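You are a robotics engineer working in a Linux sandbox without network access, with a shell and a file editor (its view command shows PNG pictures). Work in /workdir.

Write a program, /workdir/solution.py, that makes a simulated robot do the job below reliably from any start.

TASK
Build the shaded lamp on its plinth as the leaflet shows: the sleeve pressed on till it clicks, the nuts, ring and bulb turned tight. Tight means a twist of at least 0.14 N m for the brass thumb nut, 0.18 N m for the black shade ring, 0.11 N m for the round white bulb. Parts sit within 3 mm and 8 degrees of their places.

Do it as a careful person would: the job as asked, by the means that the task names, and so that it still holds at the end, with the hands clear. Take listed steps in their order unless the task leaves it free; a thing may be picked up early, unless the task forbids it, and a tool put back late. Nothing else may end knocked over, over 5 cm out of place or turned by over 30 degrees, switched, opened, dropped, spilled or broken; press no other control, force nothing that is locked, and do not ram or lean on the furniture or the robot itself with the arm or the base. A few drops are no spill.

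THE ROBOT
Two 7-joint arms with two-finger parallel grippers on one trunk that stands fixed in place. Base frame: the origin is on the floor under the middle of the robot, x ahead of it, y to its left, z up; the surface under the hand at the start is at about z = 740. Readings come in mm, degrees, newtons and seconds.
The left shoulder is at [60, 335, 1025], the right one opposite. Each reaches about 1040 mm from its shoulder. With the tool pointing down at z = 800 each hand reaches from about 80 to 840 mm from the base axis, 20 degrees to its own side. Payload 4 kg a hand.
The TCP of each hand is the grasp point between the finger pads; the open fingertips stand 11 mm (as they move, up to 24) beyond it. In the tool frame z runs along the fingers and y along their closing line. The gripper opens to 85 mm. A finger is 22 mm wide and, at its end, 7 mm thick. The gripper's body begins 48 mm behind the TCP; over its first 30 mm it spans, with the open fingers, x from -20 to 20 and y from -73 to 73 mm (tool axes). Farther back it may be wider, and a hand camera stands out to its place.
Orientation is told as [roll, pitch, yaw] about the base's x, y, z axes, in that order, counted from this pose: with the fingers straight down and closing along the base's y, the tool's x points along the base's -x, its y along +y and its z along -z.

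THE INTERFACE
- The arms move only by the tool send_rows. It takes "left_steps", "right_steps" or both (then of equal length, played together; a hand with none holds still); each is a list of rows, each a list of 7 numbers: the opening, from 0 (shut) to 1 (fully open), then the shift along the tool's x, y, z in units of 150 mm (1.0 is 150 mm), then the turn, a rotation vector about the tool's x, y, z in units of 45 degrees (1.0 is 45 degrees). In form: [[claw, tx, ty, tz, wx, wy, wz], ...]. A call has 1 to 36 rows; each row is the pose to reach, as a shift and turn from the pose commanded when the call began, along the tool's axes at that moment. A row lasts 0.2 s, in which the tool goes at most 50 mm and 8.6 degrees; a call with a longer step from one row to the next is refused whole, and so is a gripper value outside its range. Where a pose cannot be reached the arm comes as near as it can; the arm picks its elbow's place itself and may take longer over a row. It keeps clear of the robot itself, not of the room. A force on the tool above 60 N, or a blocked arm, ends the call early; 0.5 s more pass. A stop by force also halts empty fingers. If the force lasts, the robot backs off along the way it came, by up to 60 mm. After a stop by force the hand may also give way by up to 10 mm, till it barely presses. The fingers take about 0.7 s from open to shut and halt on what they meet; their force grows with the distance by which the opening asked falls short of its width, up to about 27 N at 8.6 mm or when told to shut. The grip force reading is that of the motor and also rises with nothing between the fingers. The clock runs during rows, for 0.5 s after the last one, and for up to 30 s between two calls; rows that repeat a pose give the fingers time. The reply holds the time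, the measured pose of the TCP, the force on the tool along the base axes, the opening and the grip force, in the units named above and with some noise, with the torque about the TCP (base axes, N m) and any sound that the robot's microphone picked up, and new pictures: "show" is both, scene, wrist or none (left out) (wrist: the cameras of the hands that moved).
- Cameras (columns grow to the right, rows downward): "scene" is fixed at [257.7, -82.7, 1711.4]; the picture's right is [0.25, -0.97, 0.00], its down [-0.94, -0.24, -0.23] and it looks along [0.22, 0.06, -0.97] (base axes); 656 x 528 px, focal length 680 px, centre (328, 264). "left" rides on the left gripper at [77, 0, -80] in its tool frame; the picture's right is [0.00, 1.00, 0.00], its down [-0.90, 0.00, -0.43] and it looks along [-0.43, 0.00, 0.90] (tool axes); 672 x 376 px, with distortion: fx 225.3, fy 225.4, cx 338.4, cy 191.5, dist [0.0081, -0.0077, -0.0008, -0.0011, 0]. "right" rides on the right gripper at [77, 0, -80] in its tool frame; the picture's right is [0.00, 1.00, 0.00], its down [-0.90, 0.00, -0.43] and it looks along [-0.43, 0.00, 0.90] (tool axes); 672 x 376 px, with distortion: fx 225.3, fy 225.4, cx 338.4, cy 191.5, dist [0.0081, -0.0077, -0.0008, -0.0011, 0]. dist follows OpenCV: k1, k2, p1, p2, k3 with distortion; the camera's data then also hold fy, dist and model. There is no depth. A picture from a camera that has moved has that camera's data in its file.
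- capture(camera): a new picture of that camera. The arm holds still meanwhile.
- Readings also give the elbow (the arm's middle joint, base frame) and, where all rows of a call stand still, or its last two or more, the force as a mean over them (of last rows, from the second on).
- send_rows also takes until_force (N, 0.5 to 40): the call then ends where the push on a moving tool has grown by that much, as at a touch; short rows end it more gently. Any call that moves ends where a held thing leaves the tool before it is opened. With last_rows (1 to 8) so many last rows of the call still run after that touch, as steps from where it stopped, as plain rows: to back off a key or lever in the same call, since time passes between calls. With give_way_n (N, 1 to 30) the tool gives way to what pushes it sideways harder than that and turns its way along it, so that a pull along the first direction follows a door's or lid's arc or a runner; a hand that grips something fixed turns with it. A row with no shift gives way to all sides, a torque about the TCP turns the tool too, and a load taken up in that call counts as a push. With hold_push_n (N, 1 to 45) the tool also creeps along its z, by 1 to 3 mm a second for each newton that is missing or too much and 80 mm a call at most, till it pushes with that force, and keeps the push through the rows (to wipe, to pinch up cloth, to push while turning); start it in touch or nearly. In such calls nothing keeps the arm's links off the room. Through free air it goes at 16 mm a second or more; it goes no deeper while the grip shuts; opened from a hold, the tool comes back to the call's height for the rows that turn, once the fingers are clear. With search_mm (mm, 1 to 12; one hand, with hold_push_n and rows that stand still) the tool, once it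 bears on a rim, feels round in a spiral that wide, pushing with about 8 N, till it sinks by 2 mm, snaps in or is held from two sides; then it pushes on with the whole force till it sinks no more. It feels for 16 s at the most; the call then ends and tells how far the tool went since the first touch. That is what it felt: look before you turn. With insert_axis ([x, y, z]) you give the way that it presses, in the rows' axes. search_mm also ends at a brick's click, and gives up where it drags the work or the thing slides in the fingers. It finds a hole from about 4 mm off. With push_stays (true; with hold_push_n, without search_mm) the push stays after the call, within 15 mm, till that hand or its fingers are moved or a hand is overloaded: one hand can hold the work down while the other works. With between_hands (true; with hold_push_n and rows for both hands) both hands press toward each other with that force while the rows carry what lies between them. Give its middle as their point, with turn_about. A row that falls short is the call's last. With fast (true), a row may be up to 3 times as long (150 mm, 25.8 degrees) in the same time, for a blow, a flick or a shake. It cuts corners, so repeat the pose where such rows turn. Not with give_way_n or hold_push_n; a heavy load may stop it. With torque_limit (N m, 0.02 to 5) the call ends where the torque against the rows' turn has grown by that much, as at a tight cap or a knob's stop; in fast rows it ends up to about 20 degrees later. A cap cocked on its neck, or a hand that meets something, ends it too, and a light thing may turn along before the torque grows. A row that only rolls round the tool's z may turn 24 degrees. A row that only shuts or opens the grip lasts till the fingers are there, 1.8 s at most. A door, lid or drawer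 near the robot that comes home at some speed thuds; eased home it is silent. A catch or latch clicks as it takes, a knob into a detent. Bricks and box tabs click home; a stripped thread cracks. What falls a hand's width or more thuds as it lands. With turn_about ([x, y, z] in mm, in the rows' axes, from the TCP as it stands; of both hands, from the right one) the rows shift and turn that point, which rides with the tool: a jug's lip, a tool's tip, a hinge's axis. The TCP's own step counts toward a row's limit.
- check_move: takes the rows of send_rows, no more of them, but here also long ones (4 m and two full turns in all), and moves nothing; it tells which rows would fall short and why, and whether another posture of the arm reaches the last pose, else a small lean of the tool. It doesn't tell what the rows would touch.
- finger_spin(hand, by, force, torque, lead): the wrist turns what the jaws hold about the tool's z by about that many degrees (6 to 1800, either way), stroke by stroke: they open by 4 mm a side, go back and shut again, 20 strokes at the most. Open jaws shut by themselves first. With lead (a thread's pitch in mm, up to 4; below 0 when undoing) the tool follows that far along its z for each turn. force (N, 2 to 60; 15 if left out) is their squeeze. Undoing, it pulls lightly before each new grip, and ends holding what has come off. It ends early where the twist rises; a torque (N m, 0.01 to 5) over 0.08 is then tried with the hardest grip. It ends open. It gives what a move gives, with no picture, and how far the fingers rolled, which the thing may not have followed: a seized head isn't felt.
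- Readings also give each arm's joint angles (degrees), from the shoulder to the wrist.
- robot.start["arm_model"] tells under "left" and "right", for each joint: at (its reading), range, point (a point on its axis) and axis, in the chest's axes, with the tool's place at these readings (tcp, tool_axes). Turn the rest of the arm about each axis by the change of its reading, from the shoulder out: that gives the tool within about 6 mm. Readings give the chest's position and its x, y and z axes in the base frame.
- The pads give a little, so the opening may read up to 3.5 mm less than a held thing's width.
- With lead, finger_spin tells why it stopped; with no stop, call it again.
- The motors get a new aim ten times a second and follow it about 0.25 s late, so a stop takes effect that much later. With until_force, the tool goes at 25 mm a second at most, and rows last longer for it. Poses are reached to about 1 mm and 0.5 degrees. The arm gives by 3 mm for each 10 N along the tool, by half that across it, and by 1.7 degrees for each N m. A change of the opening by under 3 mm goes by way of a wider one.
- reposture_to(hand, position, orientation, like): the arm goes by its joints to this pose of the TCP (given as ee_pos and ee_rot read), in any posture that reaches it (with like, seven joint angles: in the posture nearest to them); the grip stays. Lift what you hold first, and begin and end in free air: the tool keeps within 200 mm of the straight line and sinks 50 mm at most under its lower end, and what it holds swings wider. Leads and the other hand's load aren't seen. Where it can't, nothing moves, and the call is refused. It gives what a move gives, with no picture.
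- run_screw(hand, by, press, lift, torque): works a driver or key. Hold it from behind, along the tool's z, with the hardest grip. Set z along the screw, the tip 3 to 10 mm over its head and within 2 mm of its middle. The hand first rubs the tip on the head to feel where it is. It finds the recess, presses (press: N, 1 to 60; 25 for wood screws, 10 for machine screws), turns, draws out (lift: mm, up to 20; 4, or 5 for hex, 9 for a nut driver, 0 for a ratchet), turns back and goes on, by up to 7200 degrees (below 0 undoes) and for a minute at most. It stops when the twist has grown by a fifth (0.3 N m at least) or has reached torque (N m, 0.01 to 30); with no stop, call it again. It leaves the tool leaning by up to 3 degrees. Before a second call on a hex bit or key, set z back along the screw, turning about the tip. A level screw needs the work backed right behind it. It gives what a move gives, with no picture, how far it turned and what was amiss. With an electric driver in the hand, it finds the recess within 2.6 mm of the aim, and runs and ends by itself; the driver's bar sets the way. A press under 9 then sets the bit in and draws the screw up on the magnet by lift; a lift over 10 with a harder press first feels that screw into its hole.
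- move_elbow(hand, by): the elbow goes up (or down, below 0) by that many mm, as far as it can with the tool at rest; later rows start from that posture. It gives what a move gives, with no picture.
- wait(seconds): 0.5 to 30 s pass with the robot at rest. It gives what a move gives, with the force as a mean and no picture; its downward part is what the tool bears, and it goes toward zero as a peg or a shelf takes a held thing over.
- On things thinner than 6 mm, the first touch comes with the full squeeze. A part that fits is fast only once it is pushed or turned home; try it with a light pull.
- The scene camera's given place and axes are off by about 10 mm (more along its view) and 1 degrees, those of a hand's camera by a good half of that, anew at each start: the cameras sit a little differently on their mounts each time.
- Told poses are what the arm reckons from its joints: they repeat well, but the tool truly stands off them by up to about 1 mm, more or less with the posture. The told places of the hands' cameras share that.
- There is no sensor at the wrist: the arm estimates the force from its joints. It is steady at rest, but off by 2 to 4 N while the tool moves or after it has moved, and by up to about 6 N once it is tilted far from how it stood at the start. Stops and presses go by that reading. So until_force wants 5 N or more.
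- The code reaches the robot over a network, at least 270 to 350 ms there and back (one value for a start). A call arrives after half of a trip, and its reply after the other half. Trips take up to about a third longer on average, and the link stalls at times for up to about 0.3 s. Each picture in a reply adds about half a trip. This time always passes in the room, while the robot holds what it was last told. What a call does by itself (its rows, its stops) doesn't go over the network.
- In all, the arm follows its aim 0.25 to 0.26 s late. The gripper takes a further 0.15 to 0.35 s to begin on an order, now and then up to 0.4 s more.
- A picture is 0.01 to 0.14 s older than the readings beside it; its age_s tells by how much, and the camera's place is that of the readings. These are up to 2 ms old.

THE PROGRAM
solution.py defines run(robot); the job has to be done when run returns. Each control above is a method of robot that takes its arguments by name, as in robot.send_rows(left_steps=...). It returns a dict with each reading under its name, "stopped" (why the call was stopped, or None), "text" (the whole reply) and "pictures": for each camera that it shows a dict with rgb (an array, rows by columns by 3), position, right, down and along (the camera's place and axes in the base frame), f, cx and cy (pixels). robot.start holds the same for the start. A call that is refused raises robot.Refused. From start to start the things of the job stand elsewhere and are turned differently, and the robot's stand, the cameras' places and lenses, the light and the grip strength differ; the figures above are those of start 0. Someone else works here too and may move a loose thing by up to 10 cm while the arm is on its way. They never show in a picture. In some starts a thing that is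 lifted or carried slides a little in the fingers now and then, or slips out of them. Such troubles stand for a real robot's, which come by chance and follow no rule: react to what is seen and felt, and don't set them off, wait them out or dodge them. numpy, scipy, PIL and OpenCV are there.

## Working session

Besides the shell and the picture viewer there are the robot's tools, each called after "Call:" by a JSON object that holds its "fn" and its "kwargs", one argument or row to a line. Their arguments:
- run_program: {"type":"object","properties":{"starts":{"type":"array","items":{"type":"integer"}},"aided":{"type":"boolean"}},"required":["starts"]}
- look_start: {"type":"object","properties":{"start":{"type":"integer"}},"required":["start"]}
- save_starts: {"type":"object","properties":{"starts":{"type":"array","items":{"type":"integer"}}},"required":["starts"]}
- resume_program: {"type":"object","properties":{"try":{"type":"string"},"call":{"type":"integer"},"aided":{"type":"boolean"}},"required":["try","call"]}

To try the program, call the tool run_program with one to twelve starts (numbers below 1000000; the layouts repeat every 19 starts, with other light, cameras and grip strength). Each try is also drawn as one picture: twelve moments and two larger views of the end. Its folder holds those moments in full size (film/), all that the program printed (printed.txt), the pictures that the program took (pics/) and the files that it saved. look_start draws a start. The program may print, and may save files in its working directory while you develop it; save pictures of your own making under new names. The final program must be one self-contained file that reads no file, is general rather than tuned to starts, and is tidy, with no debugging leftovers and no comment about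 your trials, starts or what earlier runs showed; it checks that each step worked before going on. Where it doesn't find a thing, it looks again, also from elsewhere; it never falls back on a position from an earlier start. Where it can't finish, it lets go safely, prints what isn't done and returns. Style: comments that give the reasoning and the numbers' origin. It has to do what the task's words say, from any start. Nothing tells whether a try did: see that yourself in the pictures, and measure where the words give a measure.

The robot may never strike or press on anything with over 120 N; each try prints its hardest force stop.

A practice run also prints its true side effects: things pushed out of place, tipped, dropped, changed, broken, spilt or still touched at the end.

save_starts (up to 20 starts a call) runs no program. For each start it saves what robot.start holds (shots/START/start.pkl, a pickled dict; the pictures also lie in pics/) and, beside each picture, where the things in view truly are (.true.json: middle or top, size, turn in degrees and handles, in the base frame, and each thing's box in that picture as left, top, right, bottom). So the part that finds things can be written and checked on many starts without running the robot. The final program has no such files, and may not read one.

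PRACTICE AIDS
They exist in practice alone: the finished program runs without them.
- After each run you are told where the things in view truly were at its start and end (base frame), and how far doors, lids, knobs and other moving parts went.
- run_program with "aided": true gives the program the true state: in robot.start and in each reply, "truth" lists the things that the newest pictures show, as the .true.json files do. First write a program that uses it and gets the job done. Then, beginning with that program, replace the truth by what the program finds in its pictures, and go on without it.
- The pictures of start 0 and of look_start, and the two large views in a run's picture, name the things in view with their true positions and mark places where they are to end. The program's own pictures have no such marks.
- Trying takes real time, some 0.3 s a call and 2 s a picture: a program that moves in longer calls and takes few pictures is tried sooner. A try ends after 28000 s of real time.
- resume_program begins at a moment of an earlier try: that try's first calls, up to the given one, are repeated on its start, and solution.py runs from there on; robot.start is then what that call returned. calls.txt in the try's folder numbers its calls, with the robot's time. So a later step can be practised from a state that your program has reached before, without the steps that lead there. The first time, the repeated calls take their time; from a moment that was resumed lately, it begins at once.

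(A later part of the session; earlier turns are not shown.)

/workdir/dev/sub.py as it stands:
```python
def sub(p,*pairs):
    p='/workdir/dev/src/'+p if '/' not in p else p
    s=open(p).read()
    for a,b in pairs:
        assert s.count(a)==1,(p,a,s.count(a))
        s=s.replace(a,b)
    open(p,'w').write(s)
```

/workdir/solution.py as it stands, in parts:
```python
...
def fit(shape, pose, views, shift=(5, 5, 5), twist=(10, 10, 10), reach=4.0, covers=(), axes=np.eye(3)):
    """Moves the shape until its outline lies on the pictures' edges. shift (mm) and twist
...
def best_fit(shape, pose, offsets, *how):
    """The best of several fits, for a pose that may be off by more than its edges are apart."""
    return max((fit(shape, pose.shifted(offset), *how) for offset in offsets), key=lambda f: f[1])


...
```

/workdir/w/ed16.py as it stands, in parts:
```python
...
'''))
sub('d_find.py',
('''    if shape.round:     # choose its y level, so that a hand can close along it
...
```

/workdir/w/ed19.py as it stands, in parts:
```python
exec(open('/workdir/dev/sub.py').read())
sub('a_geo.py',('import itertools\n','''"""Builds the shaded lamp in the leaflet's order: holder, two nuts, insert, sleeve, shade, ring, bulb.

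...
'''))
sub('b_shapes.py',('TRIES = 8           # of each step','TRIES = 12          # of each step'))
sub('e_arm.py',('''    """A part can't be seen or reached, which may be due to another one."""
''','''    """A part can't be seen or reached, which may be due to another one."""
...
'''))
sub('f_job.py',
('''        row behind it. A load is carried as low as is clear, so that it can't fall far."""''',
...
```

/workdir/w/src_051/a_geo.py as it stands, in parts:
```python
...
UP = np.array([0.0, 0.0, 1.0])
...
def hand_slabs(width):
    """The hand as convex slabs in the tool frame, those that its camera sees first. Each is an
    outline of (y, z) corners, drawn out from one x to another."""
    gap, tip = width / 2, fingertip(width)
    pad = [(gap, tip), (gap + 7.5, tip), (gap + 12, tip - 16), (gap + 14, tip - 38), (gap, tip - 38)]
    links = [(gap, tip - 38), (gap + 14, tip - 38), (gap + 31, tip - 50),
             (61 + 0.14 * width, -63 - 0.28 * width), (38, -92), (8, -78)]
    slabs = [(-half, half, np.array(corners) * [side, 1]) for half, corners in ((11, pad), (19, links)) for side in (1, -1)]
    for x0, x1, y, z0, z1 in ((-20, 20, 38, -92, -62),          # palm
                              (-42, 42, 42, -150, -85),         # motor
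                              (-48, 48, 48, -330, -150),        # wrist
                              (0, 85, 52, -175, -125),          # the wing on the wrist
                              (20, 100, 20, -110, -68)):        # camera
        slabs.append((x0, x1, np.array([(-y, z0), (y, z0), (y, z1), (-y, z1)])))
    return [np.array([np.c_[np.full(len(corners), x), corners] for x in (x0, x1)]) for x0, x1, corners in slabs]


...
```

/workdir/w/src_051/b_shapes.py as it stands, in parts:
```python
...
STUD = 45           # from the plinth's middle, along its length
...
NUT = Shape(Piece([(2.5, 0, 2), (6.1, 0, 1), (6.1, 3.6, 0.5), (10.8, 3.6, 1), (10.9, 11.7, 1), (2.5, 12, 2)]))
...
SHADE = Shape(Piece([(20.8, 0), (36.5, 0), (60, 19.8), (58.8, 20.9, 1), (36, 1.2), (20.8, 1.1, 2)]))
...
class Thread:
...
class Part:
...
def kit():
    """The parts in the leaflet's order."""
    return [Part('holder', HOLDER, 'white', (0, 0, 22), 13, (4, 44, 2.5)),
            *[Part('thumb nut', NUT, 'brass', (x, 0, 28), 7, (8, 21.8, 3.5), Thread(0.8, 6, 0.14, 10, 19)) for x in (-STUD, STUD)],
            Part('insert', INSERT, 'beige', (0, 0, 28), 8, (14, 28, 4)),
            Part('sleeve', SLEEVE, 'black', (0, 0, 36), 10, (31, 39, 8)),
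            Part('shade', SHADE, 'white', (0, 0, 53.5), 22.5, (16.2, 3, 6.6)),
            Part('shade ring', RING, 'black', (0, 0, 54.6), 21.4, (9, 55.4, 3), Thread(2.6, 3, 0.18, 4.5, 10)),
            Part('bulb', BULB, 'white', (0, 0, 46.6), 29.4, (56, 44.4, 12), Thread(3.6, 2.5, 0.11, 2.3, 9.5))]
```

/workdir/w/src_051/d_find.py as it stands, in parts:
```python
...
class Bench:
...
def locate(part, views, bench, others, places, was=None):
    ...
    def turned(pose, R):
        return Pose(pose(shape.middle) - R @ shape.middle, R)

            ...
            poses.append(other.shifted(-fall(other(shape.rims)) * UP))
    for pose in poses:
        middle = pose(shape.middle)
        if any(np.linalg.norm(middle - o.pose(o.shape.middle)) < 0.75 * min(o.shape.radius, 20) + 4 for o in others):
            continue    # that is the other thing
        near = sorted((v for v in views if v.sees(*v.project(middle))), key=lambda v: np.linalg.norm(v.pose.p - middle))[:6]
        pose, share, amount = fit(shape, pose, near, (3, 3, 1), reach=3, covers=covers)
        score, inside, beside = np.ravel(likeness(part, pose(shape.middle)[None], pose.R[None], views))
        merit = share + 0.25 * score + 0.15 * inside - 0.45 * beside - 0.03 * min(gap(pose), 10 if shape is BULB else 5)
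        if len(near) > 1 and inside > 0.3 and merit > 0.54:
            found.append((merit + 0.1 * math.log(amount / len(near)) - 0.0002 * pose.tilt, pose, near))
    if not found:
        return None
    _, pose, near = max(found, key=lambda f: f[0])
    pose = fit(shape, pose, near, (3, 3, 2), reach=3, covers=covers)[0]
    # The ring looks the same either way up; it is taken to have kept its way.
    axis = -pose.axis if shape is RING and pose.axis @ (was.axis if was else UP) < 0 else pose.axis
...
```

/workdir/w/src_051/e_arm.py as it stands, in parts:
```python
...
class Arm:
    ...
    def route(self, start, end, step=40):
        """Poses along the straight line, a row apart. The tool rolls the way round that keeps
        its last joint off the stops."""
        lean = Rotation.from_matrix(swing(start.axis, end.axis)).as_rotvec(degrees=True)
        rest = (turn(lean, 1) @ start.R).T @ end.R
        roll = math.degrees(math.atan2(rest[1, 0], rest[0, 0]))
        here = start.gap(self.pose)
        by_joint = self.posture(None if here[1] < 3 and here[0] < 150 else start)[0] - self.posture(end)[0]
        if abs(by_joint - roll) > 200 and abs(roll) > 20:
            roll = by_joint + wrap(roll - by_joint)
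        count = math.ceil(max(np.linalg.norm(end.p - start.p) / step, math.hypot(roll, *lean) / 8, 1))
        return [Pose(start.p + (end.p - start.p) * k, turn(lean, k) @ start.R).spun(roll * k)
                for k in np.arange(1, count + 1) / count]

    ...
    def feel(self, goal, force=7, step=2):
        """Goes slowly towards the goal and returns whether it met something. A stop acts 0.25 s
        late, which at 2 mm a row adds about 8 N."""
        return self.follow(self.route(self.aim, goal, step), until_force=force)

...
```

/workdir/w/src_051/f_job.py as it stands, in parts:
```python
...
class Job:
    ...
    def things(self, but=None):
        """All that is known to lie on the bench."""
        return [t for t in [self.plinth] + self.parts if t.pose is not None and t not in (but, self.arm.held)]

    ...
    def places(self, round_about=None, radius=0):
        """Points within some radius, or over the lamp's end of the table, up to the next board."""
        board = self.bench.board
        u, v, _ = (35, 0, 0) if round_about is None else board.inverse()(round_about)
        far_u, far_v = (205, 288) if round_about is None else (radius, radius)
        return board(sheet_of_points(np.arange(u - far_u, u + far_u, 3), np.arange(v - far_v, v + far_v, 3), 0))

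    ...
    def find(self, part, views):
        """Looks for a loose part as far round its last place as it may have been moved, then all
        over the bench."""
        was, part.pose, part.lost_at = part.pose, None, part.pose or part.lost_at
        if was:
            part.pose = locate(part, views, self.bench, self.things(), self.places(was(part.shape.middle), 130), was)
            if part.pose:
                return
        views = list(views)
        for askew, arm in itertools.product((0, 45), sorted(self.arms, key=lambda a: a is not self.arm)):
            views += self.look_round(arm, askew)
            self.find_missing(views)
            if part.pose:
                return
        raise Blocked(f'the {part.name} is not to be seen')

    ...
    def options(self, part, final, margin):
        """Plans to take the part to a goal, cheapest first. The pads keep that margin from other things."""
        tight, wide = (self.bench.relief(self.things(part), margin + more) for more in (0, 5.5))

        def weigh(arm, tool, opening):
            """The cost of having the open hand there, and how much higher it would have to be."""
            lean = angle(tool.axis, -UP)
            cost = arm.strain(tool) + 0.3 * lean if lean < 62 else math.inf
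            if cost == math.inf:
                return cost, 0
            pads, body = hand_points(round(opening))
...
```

```bash
cd /workdir; for n in 321 699 1272 1558; do sed -n "$((n-1)),$((n+1))p" solution.py; echo; done; awk 'length($0)>120' solution.py | wc -l
```

```text
    return [Part('holder', HOLDER, 'white', (0, 0, 22), 13, (4, 44, 2.5)),
            *[Part('thumb nut', NUT, 'brass', (x, 0, 28), 7, (8, 21.8, 3.5), Thread(0.8, 6, 0.14, 10, 19)) for x in (-STUD, STUD)],
            Part('insert', INSERT, 'beige', (0, 0, 28), 8, (14, 28, 4)),

    where[:, 2] = 0     # x, y and the height of the gap under it
    tilts = rng.choice([0, 0, 0, 0, 20, 45, 70, 90, 105, 180] if shape.round and shape is not SHADE else [0, 0, 0, 12, 25, 35], count)
    axes = Rotation.from_euler('zyz', np.c_[rng.uniform(0, 360, count), tilts, rng.uniform(0, 360, count)], degrees=True)

        covers = [t for t in lamp if t not in (base, part)] + list(covers)
        pose, share, amount = fit(base.shape, base.pose, views, (1.5, 1.5, 1), (0.01, 0.01, 0.01 if base.shape.round else 0.7), 3, covers)
        if share > 0.2:

        tilt = 0.01 if part.shape is BULB else 3    # its ball is all that shows
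        pose, share, _ = best_fit(part.shape, seat, np.outer((0, travel / 2, travel), UP), views, (1.5, 1.5, 3), (tilt, tilt, 0.5), 3, lamp)
        off = seat.inverse() @ pose

27
```

```bash
cd /workdir; cat > w/ed20.py <<'EOF'
exec(open('/workdir/dev/sub.py').read())
sub('a_geo.py',
('''    outline of (y, z) corners, drawn out from one x to another."""''',
 '''    outline of (y, z) corners, drawn out from one x to another. The sizes are the stated ones,
    and for the rest those that the cameras show."""'''))
sub('b_shapes.py',
('''    """The parts in the leaflet's order."""
''','''    """The parts in the leaflet's order. Seats and entries follow from how the shapes stack up,
    a thread's pitch and turns from how the part sinks as it is turned."""
'''),
('''            *[Part('thumb nut', NUT, 'brass', (x, 0, 28), 7, (8, 21.8, 3.5), Thread(0.8, 6, 0.14, 10, 19)) for x in (-STUD, STUD)],
''','''            *[Part('thumb nut', NUT, 'brass', (x, 0, 28), 7, (8, 21.8, 3.5), Thread(0.8, 6, 0.14, 10, 19))
              for x in (-STUD, STUD)],
'''))
sub('d_find.py',
('''    tilts = rng.choice([0, 0, 0, 0, 20, 45, 70, 90, 105, 180] if shape.round and shape is not SHADE else [0, 0, 0, 12, 25, 35], count)
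''','''    tumbles = shape.round and shape is not SHADE    # the flat ones only lean on something
    tilts = rng.choice([0, 0, 0, 0, 20, 45, 70, 90, 105, 180] if tumbles else [0, 0, 0, 12, 25, 35], count)
'''),
('''        merit = share + 0.25 * score''','''        # Edges, colour and support are weighed so that the part itself scores above 0.54, and
        # the bench's other marks, such as the leaflet's drawings, below.
        merit = share + 0.25 * score'''))
sub('e_arm.py',
('''        """Goes slowly towards the goal and returns whether it met something. A stop acts 0.25 s
        late, which at 2 mm a row adds about 8 N."""''',
'''        """Goes slowly towards the goal and returns whether it met something. The force reads up to
        4 N off on the move, and a stop acts 0.25 s late, which at 2 mm a row adds about 8 N."""'''),
('''        """Poses along the straight line, a row apart. The tool rolls the way round that keeps
        its last joint off the stops."""''',
'''        """Poses along the straight line, a row apart (8 of the 8.6 degrees allowed). The tool rolls
        the way round that keeps its last joint off the stops."""'''))
sub('f_job.py',
('''        pose, share, amount = fit(base.shape, base.pose, views, (1.5, 1.5, 1), (0.01, 0.01, 0.01 if base.shape.round else 0.7), 3, covers)
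''','''        twist = (0.01, 0.01, 0.01 if base.shape.round else 0.7)     # the plinth has 1 mm of play in its blocks
        pose, share, _ = fit(base.shape, base.pose, views, (1.5, 1.5, 1), twist, 3, covers)
'''),
('''        pose, share, _ = best_fit(part.shape, seat, np.outer((0, travel / 2, travel), UP), views, (1.5, 1.5, 3), (tilt, tilt, 0.5), 3, lamp)
''','''        pose, share, _ = best_fit(part.shape, seat, np.outer((0, travel / 2, travel), UP), views,
                                  (1.5, 1.5, 3), (tilt, tilt, 0.5), 3, lamp)
'''),
('''        """Plans to take the part to a goal, cheapest first. The pads keep that margin from other things."""''',
'''        """Plans to take the part to a goal, cheapest first. The pads keep that margin from other
        things. Costs are on the scale of Arm.strain: one for each degree nearer to a joint's end."""'''),
('''        """Points within some radius, or over the lamp's end of the table, up to the next board."""''',
'''        """Points within some radius, or over the lamp's end of the table, up to the next board."""'''),
('''        """Looks for a loose part as far round its last place as it may have been moved, then all
        over the bench."""''','''        """Looks for a loose part as far round its last place as it may have been moved (100 mm, and
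        30 to spare), then all over the bench, from new sides and with either hand."""'''),
)
EOF
python3 w/ed20.py && dev/mk.sh && awk 'length($0)>130' solution.py | wc -l; diff <(cat w/src_051/*.py) solution.py | grep -c '^[<>]'; grep -n "amount" dev/src/f_job.py
```

```text
1782 solution.py
0
35
```

Call:
{"fn": "run_program", "kwargs": {
  "starts": [266,267,268,269,270,271,272,273,274,275,276,277]
}}

```text
start 266: the program ran to its end; ended at 1083 s after 538 calls; force stops 0; side effects: none; picture: runs/052_start266/film.png
truly, at the start (base frame, mm): porcelain lamp holder middle [600.0, 183.0, 759.0], turned -74.0 degrees; contact insert middle [500.0, 200.0, 761.0], turned -132.0 degrees; enamel lamp shade middle [581.0, -222.0, 763.0], turned -104.0 degrees; brass thumb nut middle [374.0, 177.0, 746.0], turned 19.0 degrees; brass thumb nut middle [477.0, -153.0, 758.0], turned -45.0 degrees; black holder sleeve middle [431.0, 95.0, 772.0], turned -157.0 degrees; black shade ring middle [440.0, -29.0, 758.0], turned 110.0 degrees; round white bulb middle [462.0, -290.0, 791.0], turned -141.0 degrees; orange pin keeper middle [535.0, -363.0, 758.0], turned -90.0 degrees; lamp plinth middle [575.0, -40.0, 769.0], turned -90.0 degrees; shaded lamp work board middle [525.0, -40.0, 757.0], turned -90.0 degrees; flat mains blade middle [545.0, -421.0, 766.0], turned -90.0 degrees; green circuit board middle [465.0, -425.0, 766.0], turned -90.0 degrees; flat mains blade middle [545.0, -459.0, 766.0], turned -90.0 degrees; shaded lamp leaflet middle [781.0, -57.0, 873.0], turned -87.0 degrees; night light back shell middle [541.0, -555.0, 783.0], turned -90.0 degrees
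truly, at the end (base frame, mm): porcelain lamp holder middle [576.0, -39.0, 781.0], turned -91.0 degrees; contact insert middle [576.0, -39.0, 789.0], turned -134.0 degrees; enamel lamp shade middle [576.0, -39.0, 816.0], turned -91.0 degrees; brass thumb nut middle [574.0, -86.0, 786.0], turned -83.0 degrees; brass thumb nut middle [576.0, 6.0, 786.0], turned -80.0 degrees; black holder sleeve middle [576.0, -39.0, 808.0], turned -143.0 degrees; black shade ring middle [576.0, -39.0, 813.0], turned 101.0 degrees; round white bulb middle [576.0, -39.0, 838.0], turned 38.0 degrees; green circuit board middle [465.0, -425.0, 766.0], turned -90.0 degrees; flat mains blade middle [545.0, -459.0, 766.0], turned -90.0 degrees; flat mains blade middle [545.0, -421.0, 766.0], turned -90.0 degrees; black panda ear middle [424.0, -605.0, 763.0], turned -90.0 degrees; night light back shell middle [541.0, -555.0, 783.0], turned -90.0 degrees; orange pin keeper middle [535.0, -363.0, 758.0], turned -90.0 degrees; night light work board middle [500.0, -555.0, 759.0], turned -90.0 degrees; panda eye middle [478.0, -635.0, 761.0], turned -90.0 degrees
The holder is on.
The thumb nut is on.
The thumb nut is on.
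The insert is on.
The sleeve is on.
The shade is on.
The shade ring is on.
The bulb is on.
The lamp is built.

start 267: the program ran to its end; ended at 968 s after 503 calls; force stops 0; side effects: none; picture: runs/052_start267/film.png
truly, at the start (base frame, mm): porcelain lamp holder middle [450.0, 145.0, 759.0], turned -90.0 degrees; contact insert middle [450.0, -142.0, 761.0], turned 151.0 degrees; enamel lamp shade middle [425.0, -235.0, 763.0], turned -90.0 degrees; brass thumb nut middle [256.0, 24.0, 758.0], turned 5.0 degrees; brass thumb nut middle [224.0, 88.0, 746.0], turned -16.0 degrees; black holder sleeve middle [329.0, 15.0, 772.0], turned 80.0 degrees; black shade ring middle [304.0, -120.0, 758.0], turned 71.0 degrees; round white bulb middle [255.0, -271.0, 791.0], turned 162.0 degrees; orange pin keeper middle [385.0, -363.0, 758.0], turned -90.0 degrees; shaded lamp leaflet middle [653.0, -53.0, 873.0], turned -91.0 degrees; flat mains blade middle [395.0, -421.0, 766.0], turned -90.0 degrees; lamp plinth middle [425.0, -40.0, 769.0], turned -90.0 degrees; flat mains blade middle [395.0, -459.0, 766.0], turned -90.0 degrees; green circuit board middle [315.0, -425.0, 766.0], turned -90.0 degrees; shaded lamp work board middle [375.0, -40.0, 757.0], turned -90.0 degrees; night light leaflet middle [604.0, -555.0, 873.0], turned -90.0 degrees
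truly, at the end (base frame, mm): porcelain lamp holder middle [425.0, -39.0, 781.0], turned -91.0 degrees; enamel lamp shade middle [424.0, -38.0, 816.0], turned -63.0 degrees; black holder sleeve middle [425.0, -39.0, 808.0], turned 64.0 degrees; black shade ring middle [425.0, -39.0, 813.0], turned 35.0 degrees; round white bulb middle [425.0, -39.0, 838.0], turned -3.0 degrees; flat mains blade middle [395.0, -421.0, 766.0], turned -90.0 degrees; flat mains blade middle [395.0, -459.0, 766.0], turned -90.0 degrees; night light back shell middle [391.0, -555.0, 783.0], turned -90.0 degrees; green circuit board middle [315.0, -425.0, 766.0], turned -90.0 degrees; orange pin keeper middle [385.0, -363.0, 758.0], turned -90.0 degrees; night light work board middle [350.0, -555.0, 759.0], turned -90.0 degrees; night light leaflet middle [604.0, -555.0, 873.0], turned -90.0 degrees; black panda ear middle [274.0, -605.0, 763.0], turned -90.0 degrees; panda eye middle [328.0, -635.0, 761.0], turned -90.0 degrees; black panda ear middle [274.0, -665.0, 763.0], turned -90.0 degrees
The holder is on.
The thumb nut is on.
The thumb nut is on.
The insert is on.
The sleeve is on.
The shade is on.
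The shade ring is on.
The bulb is on.
The lamp is built.

start 268: the program ran to its end; ended at 966 s after 496 calls; force stops 0; side effects: none; picture: runs/052_start268/film.png
truly, at the start (base frame, mm): porcelain lamp holder middle [250.0, -93.0, 758.0], turned -111.0 degrees; contact insert middle [334.0, 138.0, 761.0], turned -99.0 degrees; enamel lamp shade middle [425.0, -285.0, 763.0], turned -90.0 degrees; brass thumb nut middle [332.0, -43.0, 758.0], turned 118.0 degrees; brass thumb nut middle [439.0, 87.0, 758.0], turned -35.0 degrees; black holder sleeve middle [300.0, 55.0, 772.0], turned -100.0 degrees; black shade ring middle [285.0, -208.0, 758.0], turned 57.0 degrees; round white bulb middle [307.0, -305.0, 791.0], turned -90.0 degrees; flat mains blade middle [395.0, -471.0, 766.0], turned -90.0 degrees; orange pin keeper middle [385.0, -413.0, 758.0], turned -90.0 degrees; flat mains blade middle [395.0, -509.0, 766.0], turned -90.0 degrees; night light leaflet middle [604.0, -605.0, 873.0], turned -90.0 degrees; lamp plinth middle [425.0, -90.0, 769.0], turned -90.0 degrees; green circuit board middle [315.0, -475.0, 766.0], turned -90.0 degrees; shaded lamp work board middle [375.0, -90.0, 757.0], turned -90.0 degrees; night light back shell middle [391.0, -605.0, 783.0], turned -90.0 degrees
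truly, at the end (base frame, mm): enamel lamp shade middle [424.0, -90.0, 816.0], turned -61.0 degrees; black holder sleeve middle [425.0, -90.0, 808.0], turned -86.0 degrees; black shade ring middle [425.0, -90.0, 813.0], turned 66.0 degrees; round white bulb middle [425.0, -90.0, 838.0], turned 104.0 degrees; flat mains blade middle [395.0, -471.0, 766.0], turned -90.0 degrees; flat mains blade middle [395.0, -509.0, 766.0], turned -90.0 degrees; orange pin keeper middle [385.0, -413.0, 758.0], turned -90.0 degrees; green circuit board middle [315.0, -475.0, 766.0], turned -90.0 degrees; night light back shell middle [391.0, -605.0, 783.0], turned -90.0 degrees; night light work board middle [350.0, -605.0, 759.0], turned -90.0 degrees; night light leaflet middle [604.0, -605.0, 873.0], turned -90.0 degrees; black panda ear middle [274.0, -655.0, 763.0], turned -90.0 degrees; panda eye middle [328.0, -685.0, 761.0], turned -90.0 degrees; black panda ear middle [274.0, -715.0, 763.0], turned -90.0 degrees
The holder is on.
The thumb nut is on.
The thumb nut is on.
The insert is on.
The sleeve is on.
The shade is on.
The shade ring is on.
The bulb is on.
The lamp is built.

start 269: the program ran to its end; ended at 1089 s after 576 calls; force stops 0; side effects: none; picture: runs/052_start269/film.png
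truly, at the start (base frame, mm): porcelain lamp holder middle [581.0, 285.0, 759.0], turned 101.0 degrees; contact insert middle [401.0, 164.0, 761.0], turned 92.0 degrees; enamel lamp shade middle [525.0, -135.0, 763.0], turned -90.0 degrees; brass thumb nut middle [527.0, 159.0, 758.0], turned 38.0 degrees; brass thumb nut middle [410.0, 283.0, 758.0], turned -142.0 degrees; black holder sleeve middle [332.0, 197.0, 766.0], turned 155.0 degrees; black shade ring middle [378.0, 19.0, 758.0], turned -21.0 degrees; round white bulb middle [382.0, 103.0, 791.0], turned 0.0 degrees; lamp plinth middle [525.0, 60.0, 769.0], turned -90.0 degrees; shaded lamp work board middle [475.0, 60.0, 757.0], turned -90.0 degrees; orange pin keeper middle [485.0, -263.0, 758.0], turned -90.0 degrees; flat mains blade middle [495.0, -321.0, 766.0], turned -90.0 degrees; shaded lamp leaflet middle [748.0, 30.0, 873.0], turned -91.0 degrees; green circuit board middle [415.0, -325.0, 766.0], turned -90.0 degrees; flat mains blade middle [495.0, -359.0, 766.0], turned -90.0 degrees
truly, at the end (base frame, mm): porcelain lamp holder middle [525.0, 61.0, 781.0], turned 89.0 degrees; contact insert middle [525.0, 61.0, 789.0], turned 107.0 degrees; enamel lamp shade middle [524.0, 61.0, 816.0], turned -62.0 degrees; brass thumb nut middle [526.0, 106.0, 786.0], turned 4.0 degrees; brass thumb nut middle [524.0, 14.0, 786.0], turned 177.0 degrees; black holder sleeve middle [525.0, 61.0, 808.0], turned 99.0 degrees; black shade ring middle [525.0, 61.0, 813.0], turned -45.0 degrees; round white bulb middle [525.0, 61.0, 838.0], turned 163.0 degrees; black panda ear middle [374.0, -505.0, 763.0], turned -90.0 degrees; night light back shell middle [491.0, -455.0, 783.0], turned -90.0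 degrees; panda eye middle [428.0, -535.0, 761.0], turned -90.0 degrees; black panda ear middle [374.0, -565.0, 763.0], turned -90.0 degrees; night light work board middle [450.0, -455.0, 759.0], turned -90.0 degrees; flat mains blade middle [495.0, -359.0, 766.0], turned -90.0 degrees; green circuit board middle [415.0, -325.0, 766.0], turned -90.0 degrees; flat mains blade middle [495.0, -321.0, 766.0], turned -90.0 degrees
The holder is on.
The thumb nut is on.
The thumb nut is on.
The insert is on.
The sleeve is on.
The shade is on.
The shade ring is on.
The bulb is on.
The lamp is built.

start 270: the program ran to its end; ended at 1084 s after 552 calls; force stops 0; side effects: none; picture: runs/052_start270/film.png
truly, at the start (base frame, mm): porcelain lamp holder middle [438.0, 322.0, 759.0], turned -180.0 degrees; contact insert middle [329.0, 37.0, 761.0], turned -88.0 degrees; enamel lamp shade middle [411.0, -116.0, 763.0], turned -170.0 degrees; brass thumb nut middle [297.0, 231.0, 758.0], turned -101.0 degrees; black holder sleeve middle [310.0, 299.0, 772.0], turned 20.0 degrees; black shade ring middle [263.0, 46.0, 758.0], turned -84.0 degrees; round white bulb middle [237.0, -47.0, 779.0], turned -15.0 degrees; shaded lamp leaflet middle [641.0, 59.0, 873.0], turned -85.0 degrees; lamp plinth middle [425.0, 60.0, 769.0], turned -90.0 degrees; orange pin keeper middle [385.0, -263.0, 758.0], turned -90.0 degrees; flat mains blade middle [395.0, -321.0, 766.0], turned -90.0 degrees; shaded lamp work board middle [375.0, 60.0, 757.0], turned -90.0 degrees; flat mains blade middle [395.0, -359.0, 766.0], turned -90.0 degrees; green circuit board middle [315.0, -325.0, 766.0], turned -90.0 degrees; night light leaflet middle [604.0, -455.0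, 873.0], turned -90.0 degrees; night light back shell middle [391.0, -455.0, 783.0], turned -90.0 degrees
truly, at the end (base frame, mm): porcelain lamp holder middle [425.0, 60.0, 781.0], turned 89.0 degrees; contact insert middle [426.0, 61.0, 789.0], turned -104.0 degrees; brass thumb nut middle [426.0, 106.0, 786.0], turned -39.0 degrees; black holder sleeve middle [425.0, 60.0, 808.0], turned 3.0 degrees; black shade ring middle [425.0, 60.0, 813.0], turned -121.0 degrees; round white bulb middle [425.0, 60.0, 838.0], turned 134.0 degrees; night light back shell middle [391.0, -455.0, 783.0], turned -90.0 degrees; flat mains blade middle [395.0, -359.0, 766.0], turned -90.0 degrees; flat mains blade middle [395.0, -321.0, 766.0], turned -90.0 degrees; night light work board middle [350.0, -455.0, 759.0], turned -90.0 degrees; panda eye middle [328.0, -535.0, 761.0], turned -90.0 degrees; black panda ear middle [274.0, -505.0, 763.0], turned -90.0 degrees; night light leaflet middle [604.0, -455.0, 873.0], turned -90.0 degrees; green circuit board middle [315.0, -325.0, 766.0], turned -90.0 degrees; black panda ear middle [274.0, -565.0, 763.0], turned -90.0 degrees; orange pin keeper middle [385.0, -263.0, 758.0], turned -90.0 degrees
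The holder is on.
The thumb nut is on.
The thumb nut is on.
The insert is on.
The sleeve is on.
The shade is on.
The shade ring is on.
The bulb is on.
The lamp is built.

start 271: the program ran to its end; ended at 1059 s after 539 calls; force stops 0; side effects: none; picture: runs/052_start271/film.png
truly, at the start (base frame, mm): porcelain lamp holder middle [550.0, 145.0, 759.0], turned -90.0 degrees; contact insert middle [331.0, -11.0, 749.0], turned -27.0 degrees; enamel lamp shade middle [525.0, -235.0, 763.0], turned -90.0 degrees; brass thumb nut middle [610.0, 71.0, 750.0], turned 85.0 degrees; brass thumb nut middle [437.0, -48.0, 758.0], turned 51.0 degrees; black holder sleeve middle [404.0, 210.0, 772.0], turned -166.0 degrees; black shade ring middle [480.0, 73.0, 758.0], turned 95.0 degrees; round white bulb middle [334.0, -152.0, 779.0], turned -42.0 degrees; orange pin keeper middle [485.0, -363.0, 758.0], turned -90.0 degrees; lamp plinth middle [525.0, -40.0, 769.0], turned -90.0 degrees; flat mains blade middle [495.0, -421.0, 766.0], turned -90.0 degrees; shaded lamp work board middle [475.0, -40.0, 757.0], turned -90.0 degrees; green circuit board middle [415.0, -425.0, 766.0], turned -90.0 degrees; flat mains blade middle [495.0, -459.0, 766.0], turned -90.0 degrees; shaded lamp leaflet middle [753.0, -65.0, 873.0], turned -92.0 degrees
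truly, at the end (base frame, mm): porcelain lamp holder middle [525.0, -40.0, 781.0], turned -91.0 degrees; contact insert middle [526.0, -40.0, 789.0], turned -73.0 degrees; enamel lamp shade middle [526.0, -40.0, 816.0], turned -62.0 degrees; brass thumb nut middle [526.0, 6.0, 786.0], turned 99.0 degrees; brass thumb nut middle [524.0, -85.0, 786.0], turned 77.0 degrees; black holder sleeve middle [525.0, -40.0, 808.0], turned 178.0 degrees; black shade ring middle [525.0, -40.0, 813.0], turned 68.0 degrees; round white bulb middle [525.0, -40.0, 838.0], turned 107.0 degrees; green circuit board middle [415.0, -425.0, 766.0], turned -90.0 degrees; flat mains blade middle [495.0, -459.0, 766.0], turned -90.0 degrees; flat mains blade middle [495.0, -421.0, 766.0], turned -90.0 degrees; night light back shell middle [491.0, -555.0, 783.0], turned -90.0 degrees; orange pin keeper middle [485.0, -363.0, 758.0], turned -90.0 degrees; black panda ear middle [374.0, -605.0, 763.0], turned -90.0 degrees; night light work board middle [450.0, -555.0, 759.0], turned -90.0 degrees; panda eye middle [428.0, -635.0, 761.0], turned -90.0 degrees
The holder is on.
The thumb nut is on.
The thumb nut is on.
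The insert is on.
The sleeve is on.
The shade is on.
The shade ring is on.
The bulb is on.
The lamp is built.

start 272: the program ran to its end; ended at 1030 s after 551 calls; force stops 0; side effects: none; picture: runs/052_start272/film.png
truly, at the start (base frame, mm): porcelain lamp holder middle [470.0, 206.0, 759.0], turned -158.0 degrees; contact insert middle [277.0, 52.0, 749.0], turned -32.0 degrees; enamel lamp shade middle [475.0, -135.0, 763.0], turned -90.0 degrees; brass thumb nut middle [336.0, 30.0, 758.0], turned 130.0 degrees; brass thumb nut middle [380.0, 23.0, 758.0], turned 100.0 degrees; black holder sleeve middle [458.0, 288.0, 772.0], turned 87.0 degrees; black shade ring middle [355.0, 93.0, 758.0], turned 87.0 degrees; round white bulb middle [283.0, -142.0, 779.0], turned 165.0 degrees; orange pin keeper middle [435.0, -263.0, 758.0], turned -90.0 degrees; flat mains blade middle [445.0, -321.0, 766.0], turned -90.0 degrees; flat mains blade middle [445.0, -359.0, 766.0], turned -90.0 degrees; shaded lamp leaflet middle [674.0, 26.0, 873.0], turned -93.0 degrees; green circuit board middle [365.0, -325.0, 766.0], turned -90.0 degrees; lamp plinth middle [475.0, 60.0, 769.0], turned -90.0 degrees; night light leaflet middle [654.0, -455.0, 873.0], turned -90.0 degrees; night light back shell middle [441.0, -455.0, 783.0], turned -90.0 degrees
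truly, at the end (base frame, mm): porcelain lamp holder middle [475.0, 61.0, 781.0], turned -91.0 degrees; contact insert middle [475.0, 61.0, 789.0], turned -79.0 degrees; enamel lamp shade middle [474.0, 62.0, 816.0], turned -62.0 degrees; brass thumb nut middle [474.0, 14.0, 786.0], turned 157.0 degrees; brass thumb nut middle [476.0, 106.0, 786.0], turned 159.0 degrees; black holder sleeve middle [475.0, 61.0, 808.0], turned 71.0 degrees; black shade ring middle [475.0, 61.0, 813.0], turned 63.0 degrees; round white bulb middle [475.0, 61.0, 838.0], turned -46.0 degrees; night light back shell middle [441.0, -455.0, 783.0], turned -90.0 degrees; flat mains blade middle [445.0, -359.0, 766.0], turned -90.0 degrees; black panda ear middle [324.0, -505.0, 763.0], turned -90.0 degrees; panda eye middle [378.0, -535.0, 761.0], turned -90.0 degrees; night light work board middle [400.0, -455.0, 759.0], turned -90.0 degrees; flat mains blade middle [445.0, -321.0, 766.0], turned -90.0 degrees; green circuit board middle [365.0, -325.0, 766.0], turned -90.0 degrees; black panda ear middle [324.0, -565.0, 763.0], turned -90.0 degrees
The holder is on.
The thumb nut is on.
The thumb nut is on.
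The insert is on.
The sleeve is on.
The shade is on.
The shade ring is on.
The bulb is on.
The lamp is built.

start 273: the program ran to its end; ended at 1108 s after 568 calls; force stops 0; side effects: none; picture: runs/052_start273/film.png
truly, at the start (base frame, mm): porcelain lamp holder middle [513.0, 171.0, 759.0], turned 0.0 degrees; contact insert middle [334.0, 148.0, 749.0], turned -77.0 degrees; enamel lamp shade middle [546.0, -156.0, 763.0], turned -176.0 degrees; brass thumb nut middle [366.0, 279.0, 758.0], turned 17.0 degrees; brass thumb nut middle [607.0, 117.0, 750.0], turned -135.0 degrees; black holder sleeve middle [386.0, 211.0, 772.0], turned -169.0 degrees; black shade ring middle [361.0, -120.0, 758.0], turned 176.0 degrees; round white bulb middle [403.0, 30.0, 791.0], turned -51.0 degrees; lamp plinth middle [525.0, 60.0, 769.0], turned -90.0 degrees; shaded lamp work board middle [475.0, 60.0, 757.0], turned -90.0 degrees; orange pin keeper middle [485.0, -263.0, 758.0], turned -90.0 degrees; flat mains blade middle [495.0, -321.0, 766.0], turned -90.0 degrees; green circuit board middle [415.0, -325.0, 766.0], turned -90.0 degrees; flat mains blade middle [495.0, -359.0, 766.0], turned -90.0 degrees; shaded lamp leaflet middle [739.0, -4.0, 873.0], turned -93.0 degrees; night light back shell middle [491.0, -455.0, 783.0], turned -90.0 degrees
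truly, at the end (base frame, mm): porcelain lamp holder middle [525.0, 61.0, 781.0], turned 89.0 degrees; contact insert middle [526.0, 61.0, 789.0], turned -34.0 degrees; enamel lamp shade middle [524.0, 61.0, 816.0], turned -164.0 degrees; brass thumb nut middle [524.0, 15.0, 786.0], turned -35.0 degrees; brass thumb nut middle [526.0, 106.0, 786.0], turned -66.0 degrees; black holder sleeve middle [525.0, 61.0, 808.0], turned -156.0 degrees; black shade ring middle [525.0, 61.0, 813.0], turned 151.0 degrees; round white bulb middle [525.0, 61.0, 838.0], turned 112.0 degrees; black panda ear middle [374.0, -505.0, 763.0], turned -90.0 degrees; night light back shell middle [491.0, -455.0, 783.0], turned -90.0 degrees; panda eye middle [428.0, -535.0, 761.0], turned -90.0 degrees; night light work board middle [450.0, -455.0, 759.0], turned -90.0 degrees; black panda ear middle [374.0, -565.0, 763.0], turned -90.0 degrees; flat mains blade middle [495.0, -359.0, 766.0], turned -90.0 degrees; green circuit board middle [415.0, -325.0, 766.0], turned -90.0 degrees; flat mains blade middle [495.0, -321.0, 766.0], turned -90.0 degrees
The holder is on.
The thumb nut is on.
The thumb nut is on.
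The insert is on.
The sleeve is on.
The shade is on.
The shade ring is on.
The bulb is on.
The lamp is built.

start 274: the program ran to its end; ended at 983 s after 528 calls; force stops 0; side effects: none; picture: runs/052_start274/film.png
truly, at the start (base frame, mm): porcelain lamp holder middle [554.0, 115.0, 759.0], turned 72.0 degrees; contact insert middle [340.0, 229.0, 754.0], turned -95.0 degrees; enamel lamp shade middle [543.0, -196.0, 763.0], turned 92.0 degrees; brass thumb nut middle [333.0, 173.0, 746.0], turned 60.0 degrees; brass thumb nut middle [388.0, 116.0, 758.0], turned 32.0 degrees; black holder sleeve middle [378.0, 39.0, 772.0], turned -68.0 degrees; black shade ring middle [342.0, -288.0, 754.0], turned 178.0 degrees; round white bulb middle [418.0, -53.0, 791.0], turned 85.0 degrees; lamp plinth middle [525.0, -40.0, 769.0], turned -90.0 degrees; shaded lamp leaflet middle [728.0, -18.0, 873.0], turned -89.0 degrees; shaded lamp work board middle [475.0, -40.0, 757.0], turned -90.0 degrees; orange pin keeper middle [485.0, -363.0, 758.0], turned -90.0 degrees; flat mains blade middle [495.0, -421.0, 766.0], turned -90.0 degrees; green circuit board middle [415.0, -425.0, 766.0], turned -90.0 degrees; flat mains blade middle [495.0, -459.0, 766.0], turned -90.0 degrees
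truly, at the end (base frame, mm): enamel lamp shade middle [525.0, -41.0, 816.0], turned 135.0 degrees; black holder sleeve middle [525.0, -40.0, 808.0], turned -100.0 degrees; black shade ring middle [525.0, -40.0, 813.0], turned -162.0 degrees; round white bulb middle [525.0, -40.0, 838.0], turned -81.0 degrees; green circuit board middle [415.0, -425.0, 766.0], turned -90.0 degrees; flat mains blade middle [495.0, -421.0, 766.0], turned -90.0 degrees; flat mains blade middle [495.0, -459.0, 766.0], turned -90.0 degrees; night light back shell middle [491.0, -555.0, 783.0], turned -90.0 degrees; orange pin keeper middle [485.0, -363.0, 758.0], turned -90.0 degrees; black panda ear middle [374.0, -605.0, 763.0], turned -90.0 degrees; night light work board middle [450.0, -555.0, 759.0], turned -90.0 degrees; panda eye middle [428.0, -635.0, 761.0], turned -90.0 degrees; black panda ear middle [374.0, -665.0, 763.0], turned -90.0 degrees; night light leaflet middle [704.0, -555.0, 873.0], turned -90.0 degrees
The holder is on.
The thumb nut is on.
The thumb nut is on.
The insert is on.
The sleeve is on.
The shade is on.
The shade ring is on.
The bulb is on.
The lamp is built.

start 275: the program ran to its end; ended at 1161 s after 578 calls; force stops 0; side effects: none; picture: runs/052_start275/film.png
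truly, at the start (base frame, mm): porcelain lamp holder middle [616.0, 168.0, 759.0], turned -122.0 degrees; contact insert middle [407.0, 56.0, 761.0], turned 141.0 degrees; enamel lamp shade middle [575.0, -185.0, 763.0], turned -90.0 degrees; brass thumb nut middle [491.0, 275.0, 758.0], turned 146.0 degrees; brass thumb nut middle [477.0, 212.0, 758.0], turned -50.0 degrees; black holder sleeve middle [385.0, 268.0, 766.0], turned 151.0 degrees; black shade ring middle [459.0, -128.0, 758.0], turned -134.0 degrees; round white bulb middle [457.0, -205.0, 791.0], turned -90.0 degrees; orange pin keeper middle [535.0, -313.0, 758.0], turned -90.0 degrees; flat mains blade middle [545.0, -371.0, 766.0], turned -90.0 degrees; lamp plinth middle [575.0, 10.0, 769.0], turned -90.0 degrees; green circuit board middle [465.0, -375.0, 766.0], turned -90.0 degrees; shaded lamp work board middle [525.0, 10.0, 757.0], turned -90.0 degrees; flat mains blade middle [545.0, -409.0, 766.0], turned -90.0 degrees; shaded lamp leaflet middle [803.0, 45.0, 873.0], turned -89.0 degrees; night light back shell middle [541.0, -505.0, 783.0], turned -90.0 degrees
truly, at the end (base frame, mm): porcelain lamp holder middle [575.0, 11.0, 781.0], turned -92.0 degrees; contact insert middle [575.0, 11.0, 789.0], turned 170.0 degrees; enamel lamp shade middle [575.0, 11.0, 816.0], turned -62.0 degrees; brass thumb nut middle [576.0, 56.0, 786.0], turned 13.0 degrees; brass thumb nut middle [574.0, -36.0, 786.0], turned -83.0 degrees; black holder sleeve middle [575.0, 11.0, 808.0], turned 106.0 degrees; black shade ring middle [575.0, 11.0, 813.0], turned -157.0 degrees; round white bulb middle [575.0, 11.0, 838.0], turned 89.0 degrees; green circuit board middle [465.0, -375.0, 766.0],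 turned -90.0 degrees; black panda ear middle [424.0, -555.0, 763.0], turned -90.0 degrees; night light back shell middle [541.0, -505.0, 783.0], turned -90.0 degrees; flat mains blade middle [545.0, -409.0, 766.0], turned -90.0 degrees; flat mains blade middle [545.0, -371.0, 766.0], turned -90.0 degrees; night light work board middle [500.0, -505.0, 759.0], turned -90.0 degrees; panda eye middle [478.0, -585.0, 761.0], turned -90.0 degrees; black panda ear middle [424.0, -615.0, 763.0], turned -90.0 degrees
The holder is on.
The thumb nut is not on yet: the thumb nut is not on its seat.
The thumb nut is on.
The thumb nut is not on yet: stopped in row 6 (left hand): the held thing left the tool; the commanded pose is now the measured one.
The thumb nut is on.
The insert is on.
The sleeve is on.
The shade is on.
The shade ring is on.
The bulb is on.
The lamp is built.

start 276: the program ran to its end; ended at 1032 s after 521 calls; force stops 0; side effects: none; picture: runs/052_start276/film.png
truly, at the start (base frame, mm): porcelain lamp holder middle [499.0, 209.0, 759.0], turned -45.0 degrees; contact insert middle [392.0, 89.0, 761.0], turned -118.0 degrees; enamel lamp shade middle [750.0, -78.0, 763.0], turned -45.0 degrees; brass thumb nut middle [489.0, 124.0, 758.0], turned 41.0 degrees; brass thumb nut middle [578.0, -164.0, 750.0], turned -92.0 degrees; black holder sleeve middle [488.0, 25.0, 772.0], turned -30.0 degrees; black shade ring middle [571.0, -67.0, 758.0], turned -66.0 degrees; round white bulb middle [619.0, -217.0, 779.0], turned 108.0 degrees; lamp plinth middle [612.0, 60.0, 769.0], turned -45.0 degrees; shaded lamp leaflet middle [769.0, 226.0, 873.0], turned -43.0 degrees; shaded lamp work board middle [576.0, 25.0, 757.0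], turned -45.0 degrees
truly, at the end (base frame, mm): porcelain lamp holder middle [612.0, 60.0, 781.0], turned -46.0 degrees; enamel lamp shade middle [612.0, 61.0, 816.0], turned -1.0 degrees; brass thumb nut middle [644.0, 27.0, 786.0], turned 26.0 degrees; black holder sleeve middle [612.0, 60.0, 808.0], turned -46.0 degrees; black shade ring middle [612.0, 60.0, 813.0], turned -63.0 degrees; round white bulb middle [612.0, 60.0, 838.0], turned -58.0 degrees; door middle [369.0, 864.0, 999.0], turned to 0.0 degrees (shut 0.0, open 100.0)
truly, parts that move: door turns from 0 (shut) to 100 (open) degrees: 0 at the start, 0 to 0 on the way, 0 at the end
The holder is on.
The thumb nut is on.
The thumb nut is on.
The insert is on.
The sleeve is on.
The shade is on.
The shade ring is on.
The bulb is on.
The lamp is built.

start 277: the program ran to its end; ended at 1103 s after 535 calls; force stops 0; side effects: none; picture: runs/052_start277/film.png
truly, at the start (base frame, mm): porcelain lamp holder middle [459.0, 360.0, 759.0], turned -173.0 degrees; contact insert middle [482.0, 284.0, 761.0], turned -123.0 degrees; enamel lamp shade middle [425.0, -85.0, 763.0], turned -90.0 degrees; brass thumb nut middle [369.0, 387.0, 750.0], turned 67.0 degrees; brass thumb nut middle [299.0, 255.0, 758.0], turned -122.0 degrees; black holder sleeve middle [296.0, 168.0, 772.0], turned 96.0 degrees; black shade ring middle [249.0, 46.0, 758.0], turned 113.0 degrees; round white bulb middle [294.0, -63.0, 791.0], turned 6.0 degrees; lamp plinth middle [425.0, 110.0, 769.0], turned -90.0 degrees; orange pin keeper middle [385.0, -213.0, 758.0], turned -90.0 degrees; shaded lamp work board middle [375.0, 110.0, 757.0], turned -90.0 degrees; shaded lamp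 leaflet middle [625.0, 78.0, 873.0], turned -92.0 degrees; flat mains blade middle [395.0, -271.0, 766.0], turned -90.0 degrees; green circuit board middle [315.0, -275.0, 766.0], turned -90.0 degrees; flat mains blade middle [395.0, -309.0, 766.0], turned -90.0 degrees
truly, at the end (base frame, mm): porcelain lamp holder middle [425.0, 111.0, 781.0], turned 89.0 degrees; contact insert middle [425.0, 111.0, 789.0], turned -139.0 degrees; enamel lamp shade middle [424.0, 111.0, 816.0], turned -47.0 degrees; brass thumb nut middle [426.0, 156.0, 786.0], turned 38.0 degrees; brass thumb nut middle [424.0, 64.0, 786.0], turned -159.0 degrees; black holder sleeve middle [425.0, 111.0, 808.0], turned 80.0 degrees; black shade ring middle [425.0, 111.0, 813.0], turned 34.0 degrees; round white bulb middle [425.0, 111.0, 838.0], turned 170.0 degrees; night light back shell middle [391.0, -405.0, 783.0], turned -90.0 degrees; panda eye middle [328.0, -485.0, 761.0], turned -90.0 degrees; black panda ear middle [274.0, -455.0, 763.0], turned -90.0 degrees; night light work board middle [350.0, -405.0, 759.0], turned -90.0 degrees; flat mains blade middle [395.0, -309.0, 766.0], turned -90.0 degrees; black panda ear middle [274.0, -515.0, 763.0], turned -90.0 degrees; night light leaflet middle [604.0, -405.0, 873.0], turned -90.0 degrees; flat mains blade middle [395.0, -271.0, 766.0], turned -90.0 degrees
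The holder is on.
The thumb nut is on.
The thumb nut is on.
The insert is on.
The sleeve is on.
The shade is on.
The shade ring is on.
The bulb is on.
The lamp is built.
```

View /workdir/runs/052_start275/film.png

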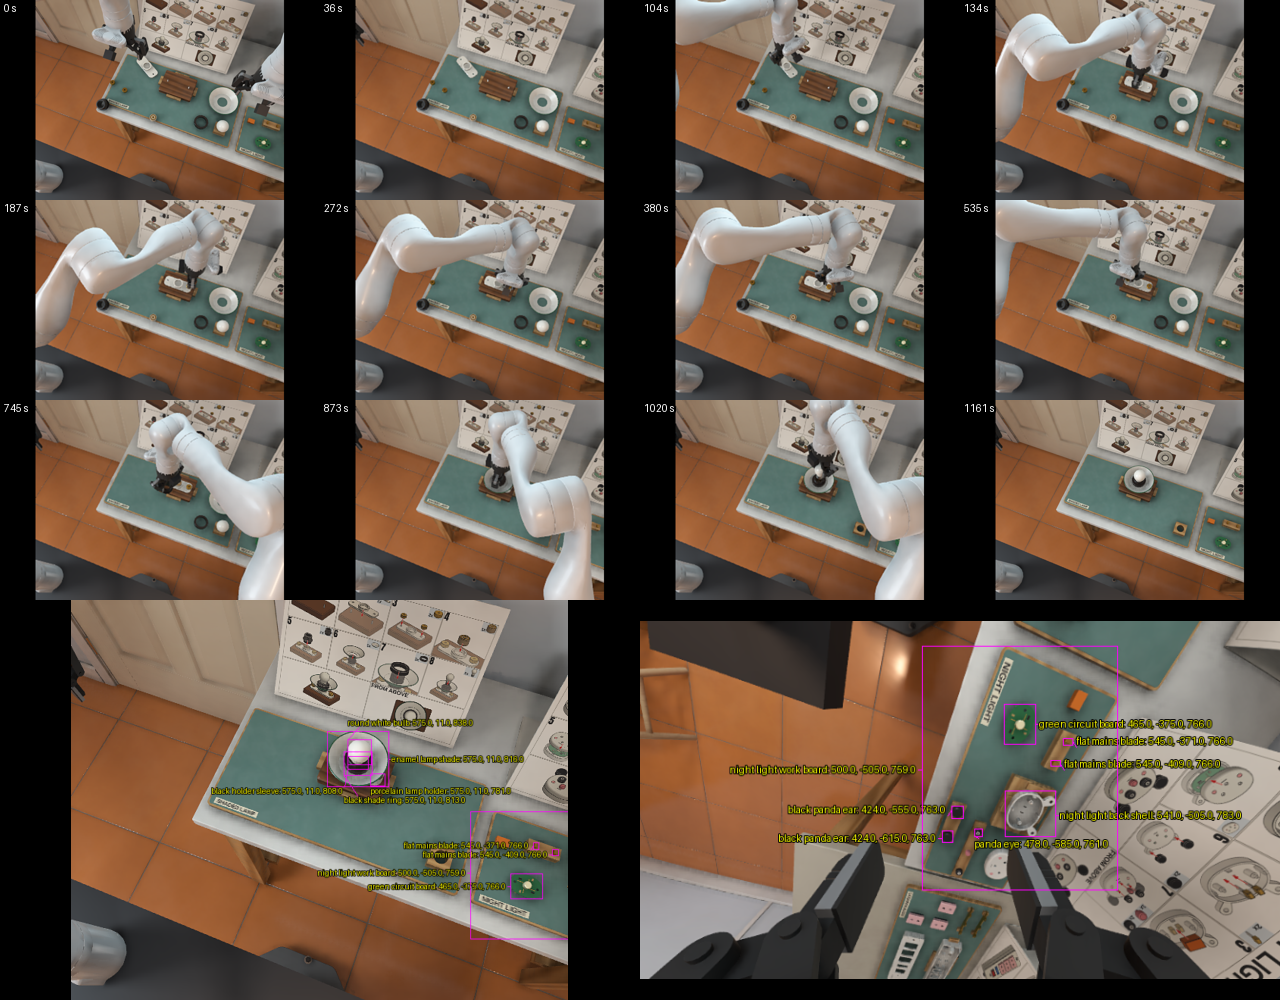

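```bash
cd /workdir; cp solution.py w/final_052.py; cp -r dev/src w/src_052; ls dev; tail -12 runs/052_start266/calls.txt
```

```text
base.py
cal0.py
data0.py
hooks.py
lg.sh
lib.py
meas.py
mk.sh
mont.py
replay.py
sl.sh
src
sub.py
t1.py
t10.py
t2.py
t3.py
t4.py
t5.py
t6.py
t7.py
t8.py
t9.py
tune.py
x_drop.py
x_exp.py
x_few.py
x_first.py
x_force.py
x_nut.py
x_survey.py
527 1065.5 s send_rows
528 1066.9 s wait
529 1068.6 s send_rows
530 1069.9 s send_rows
531 1071.4 s send_rows
532 1073.3 s send_rows
533 1073.7 s capture
534 1075.7 s send_rows
535 1076.1 s capture
536 1077.8 s send_rows
537 1078.2 s capture
538 1082.8 s send_rows
```

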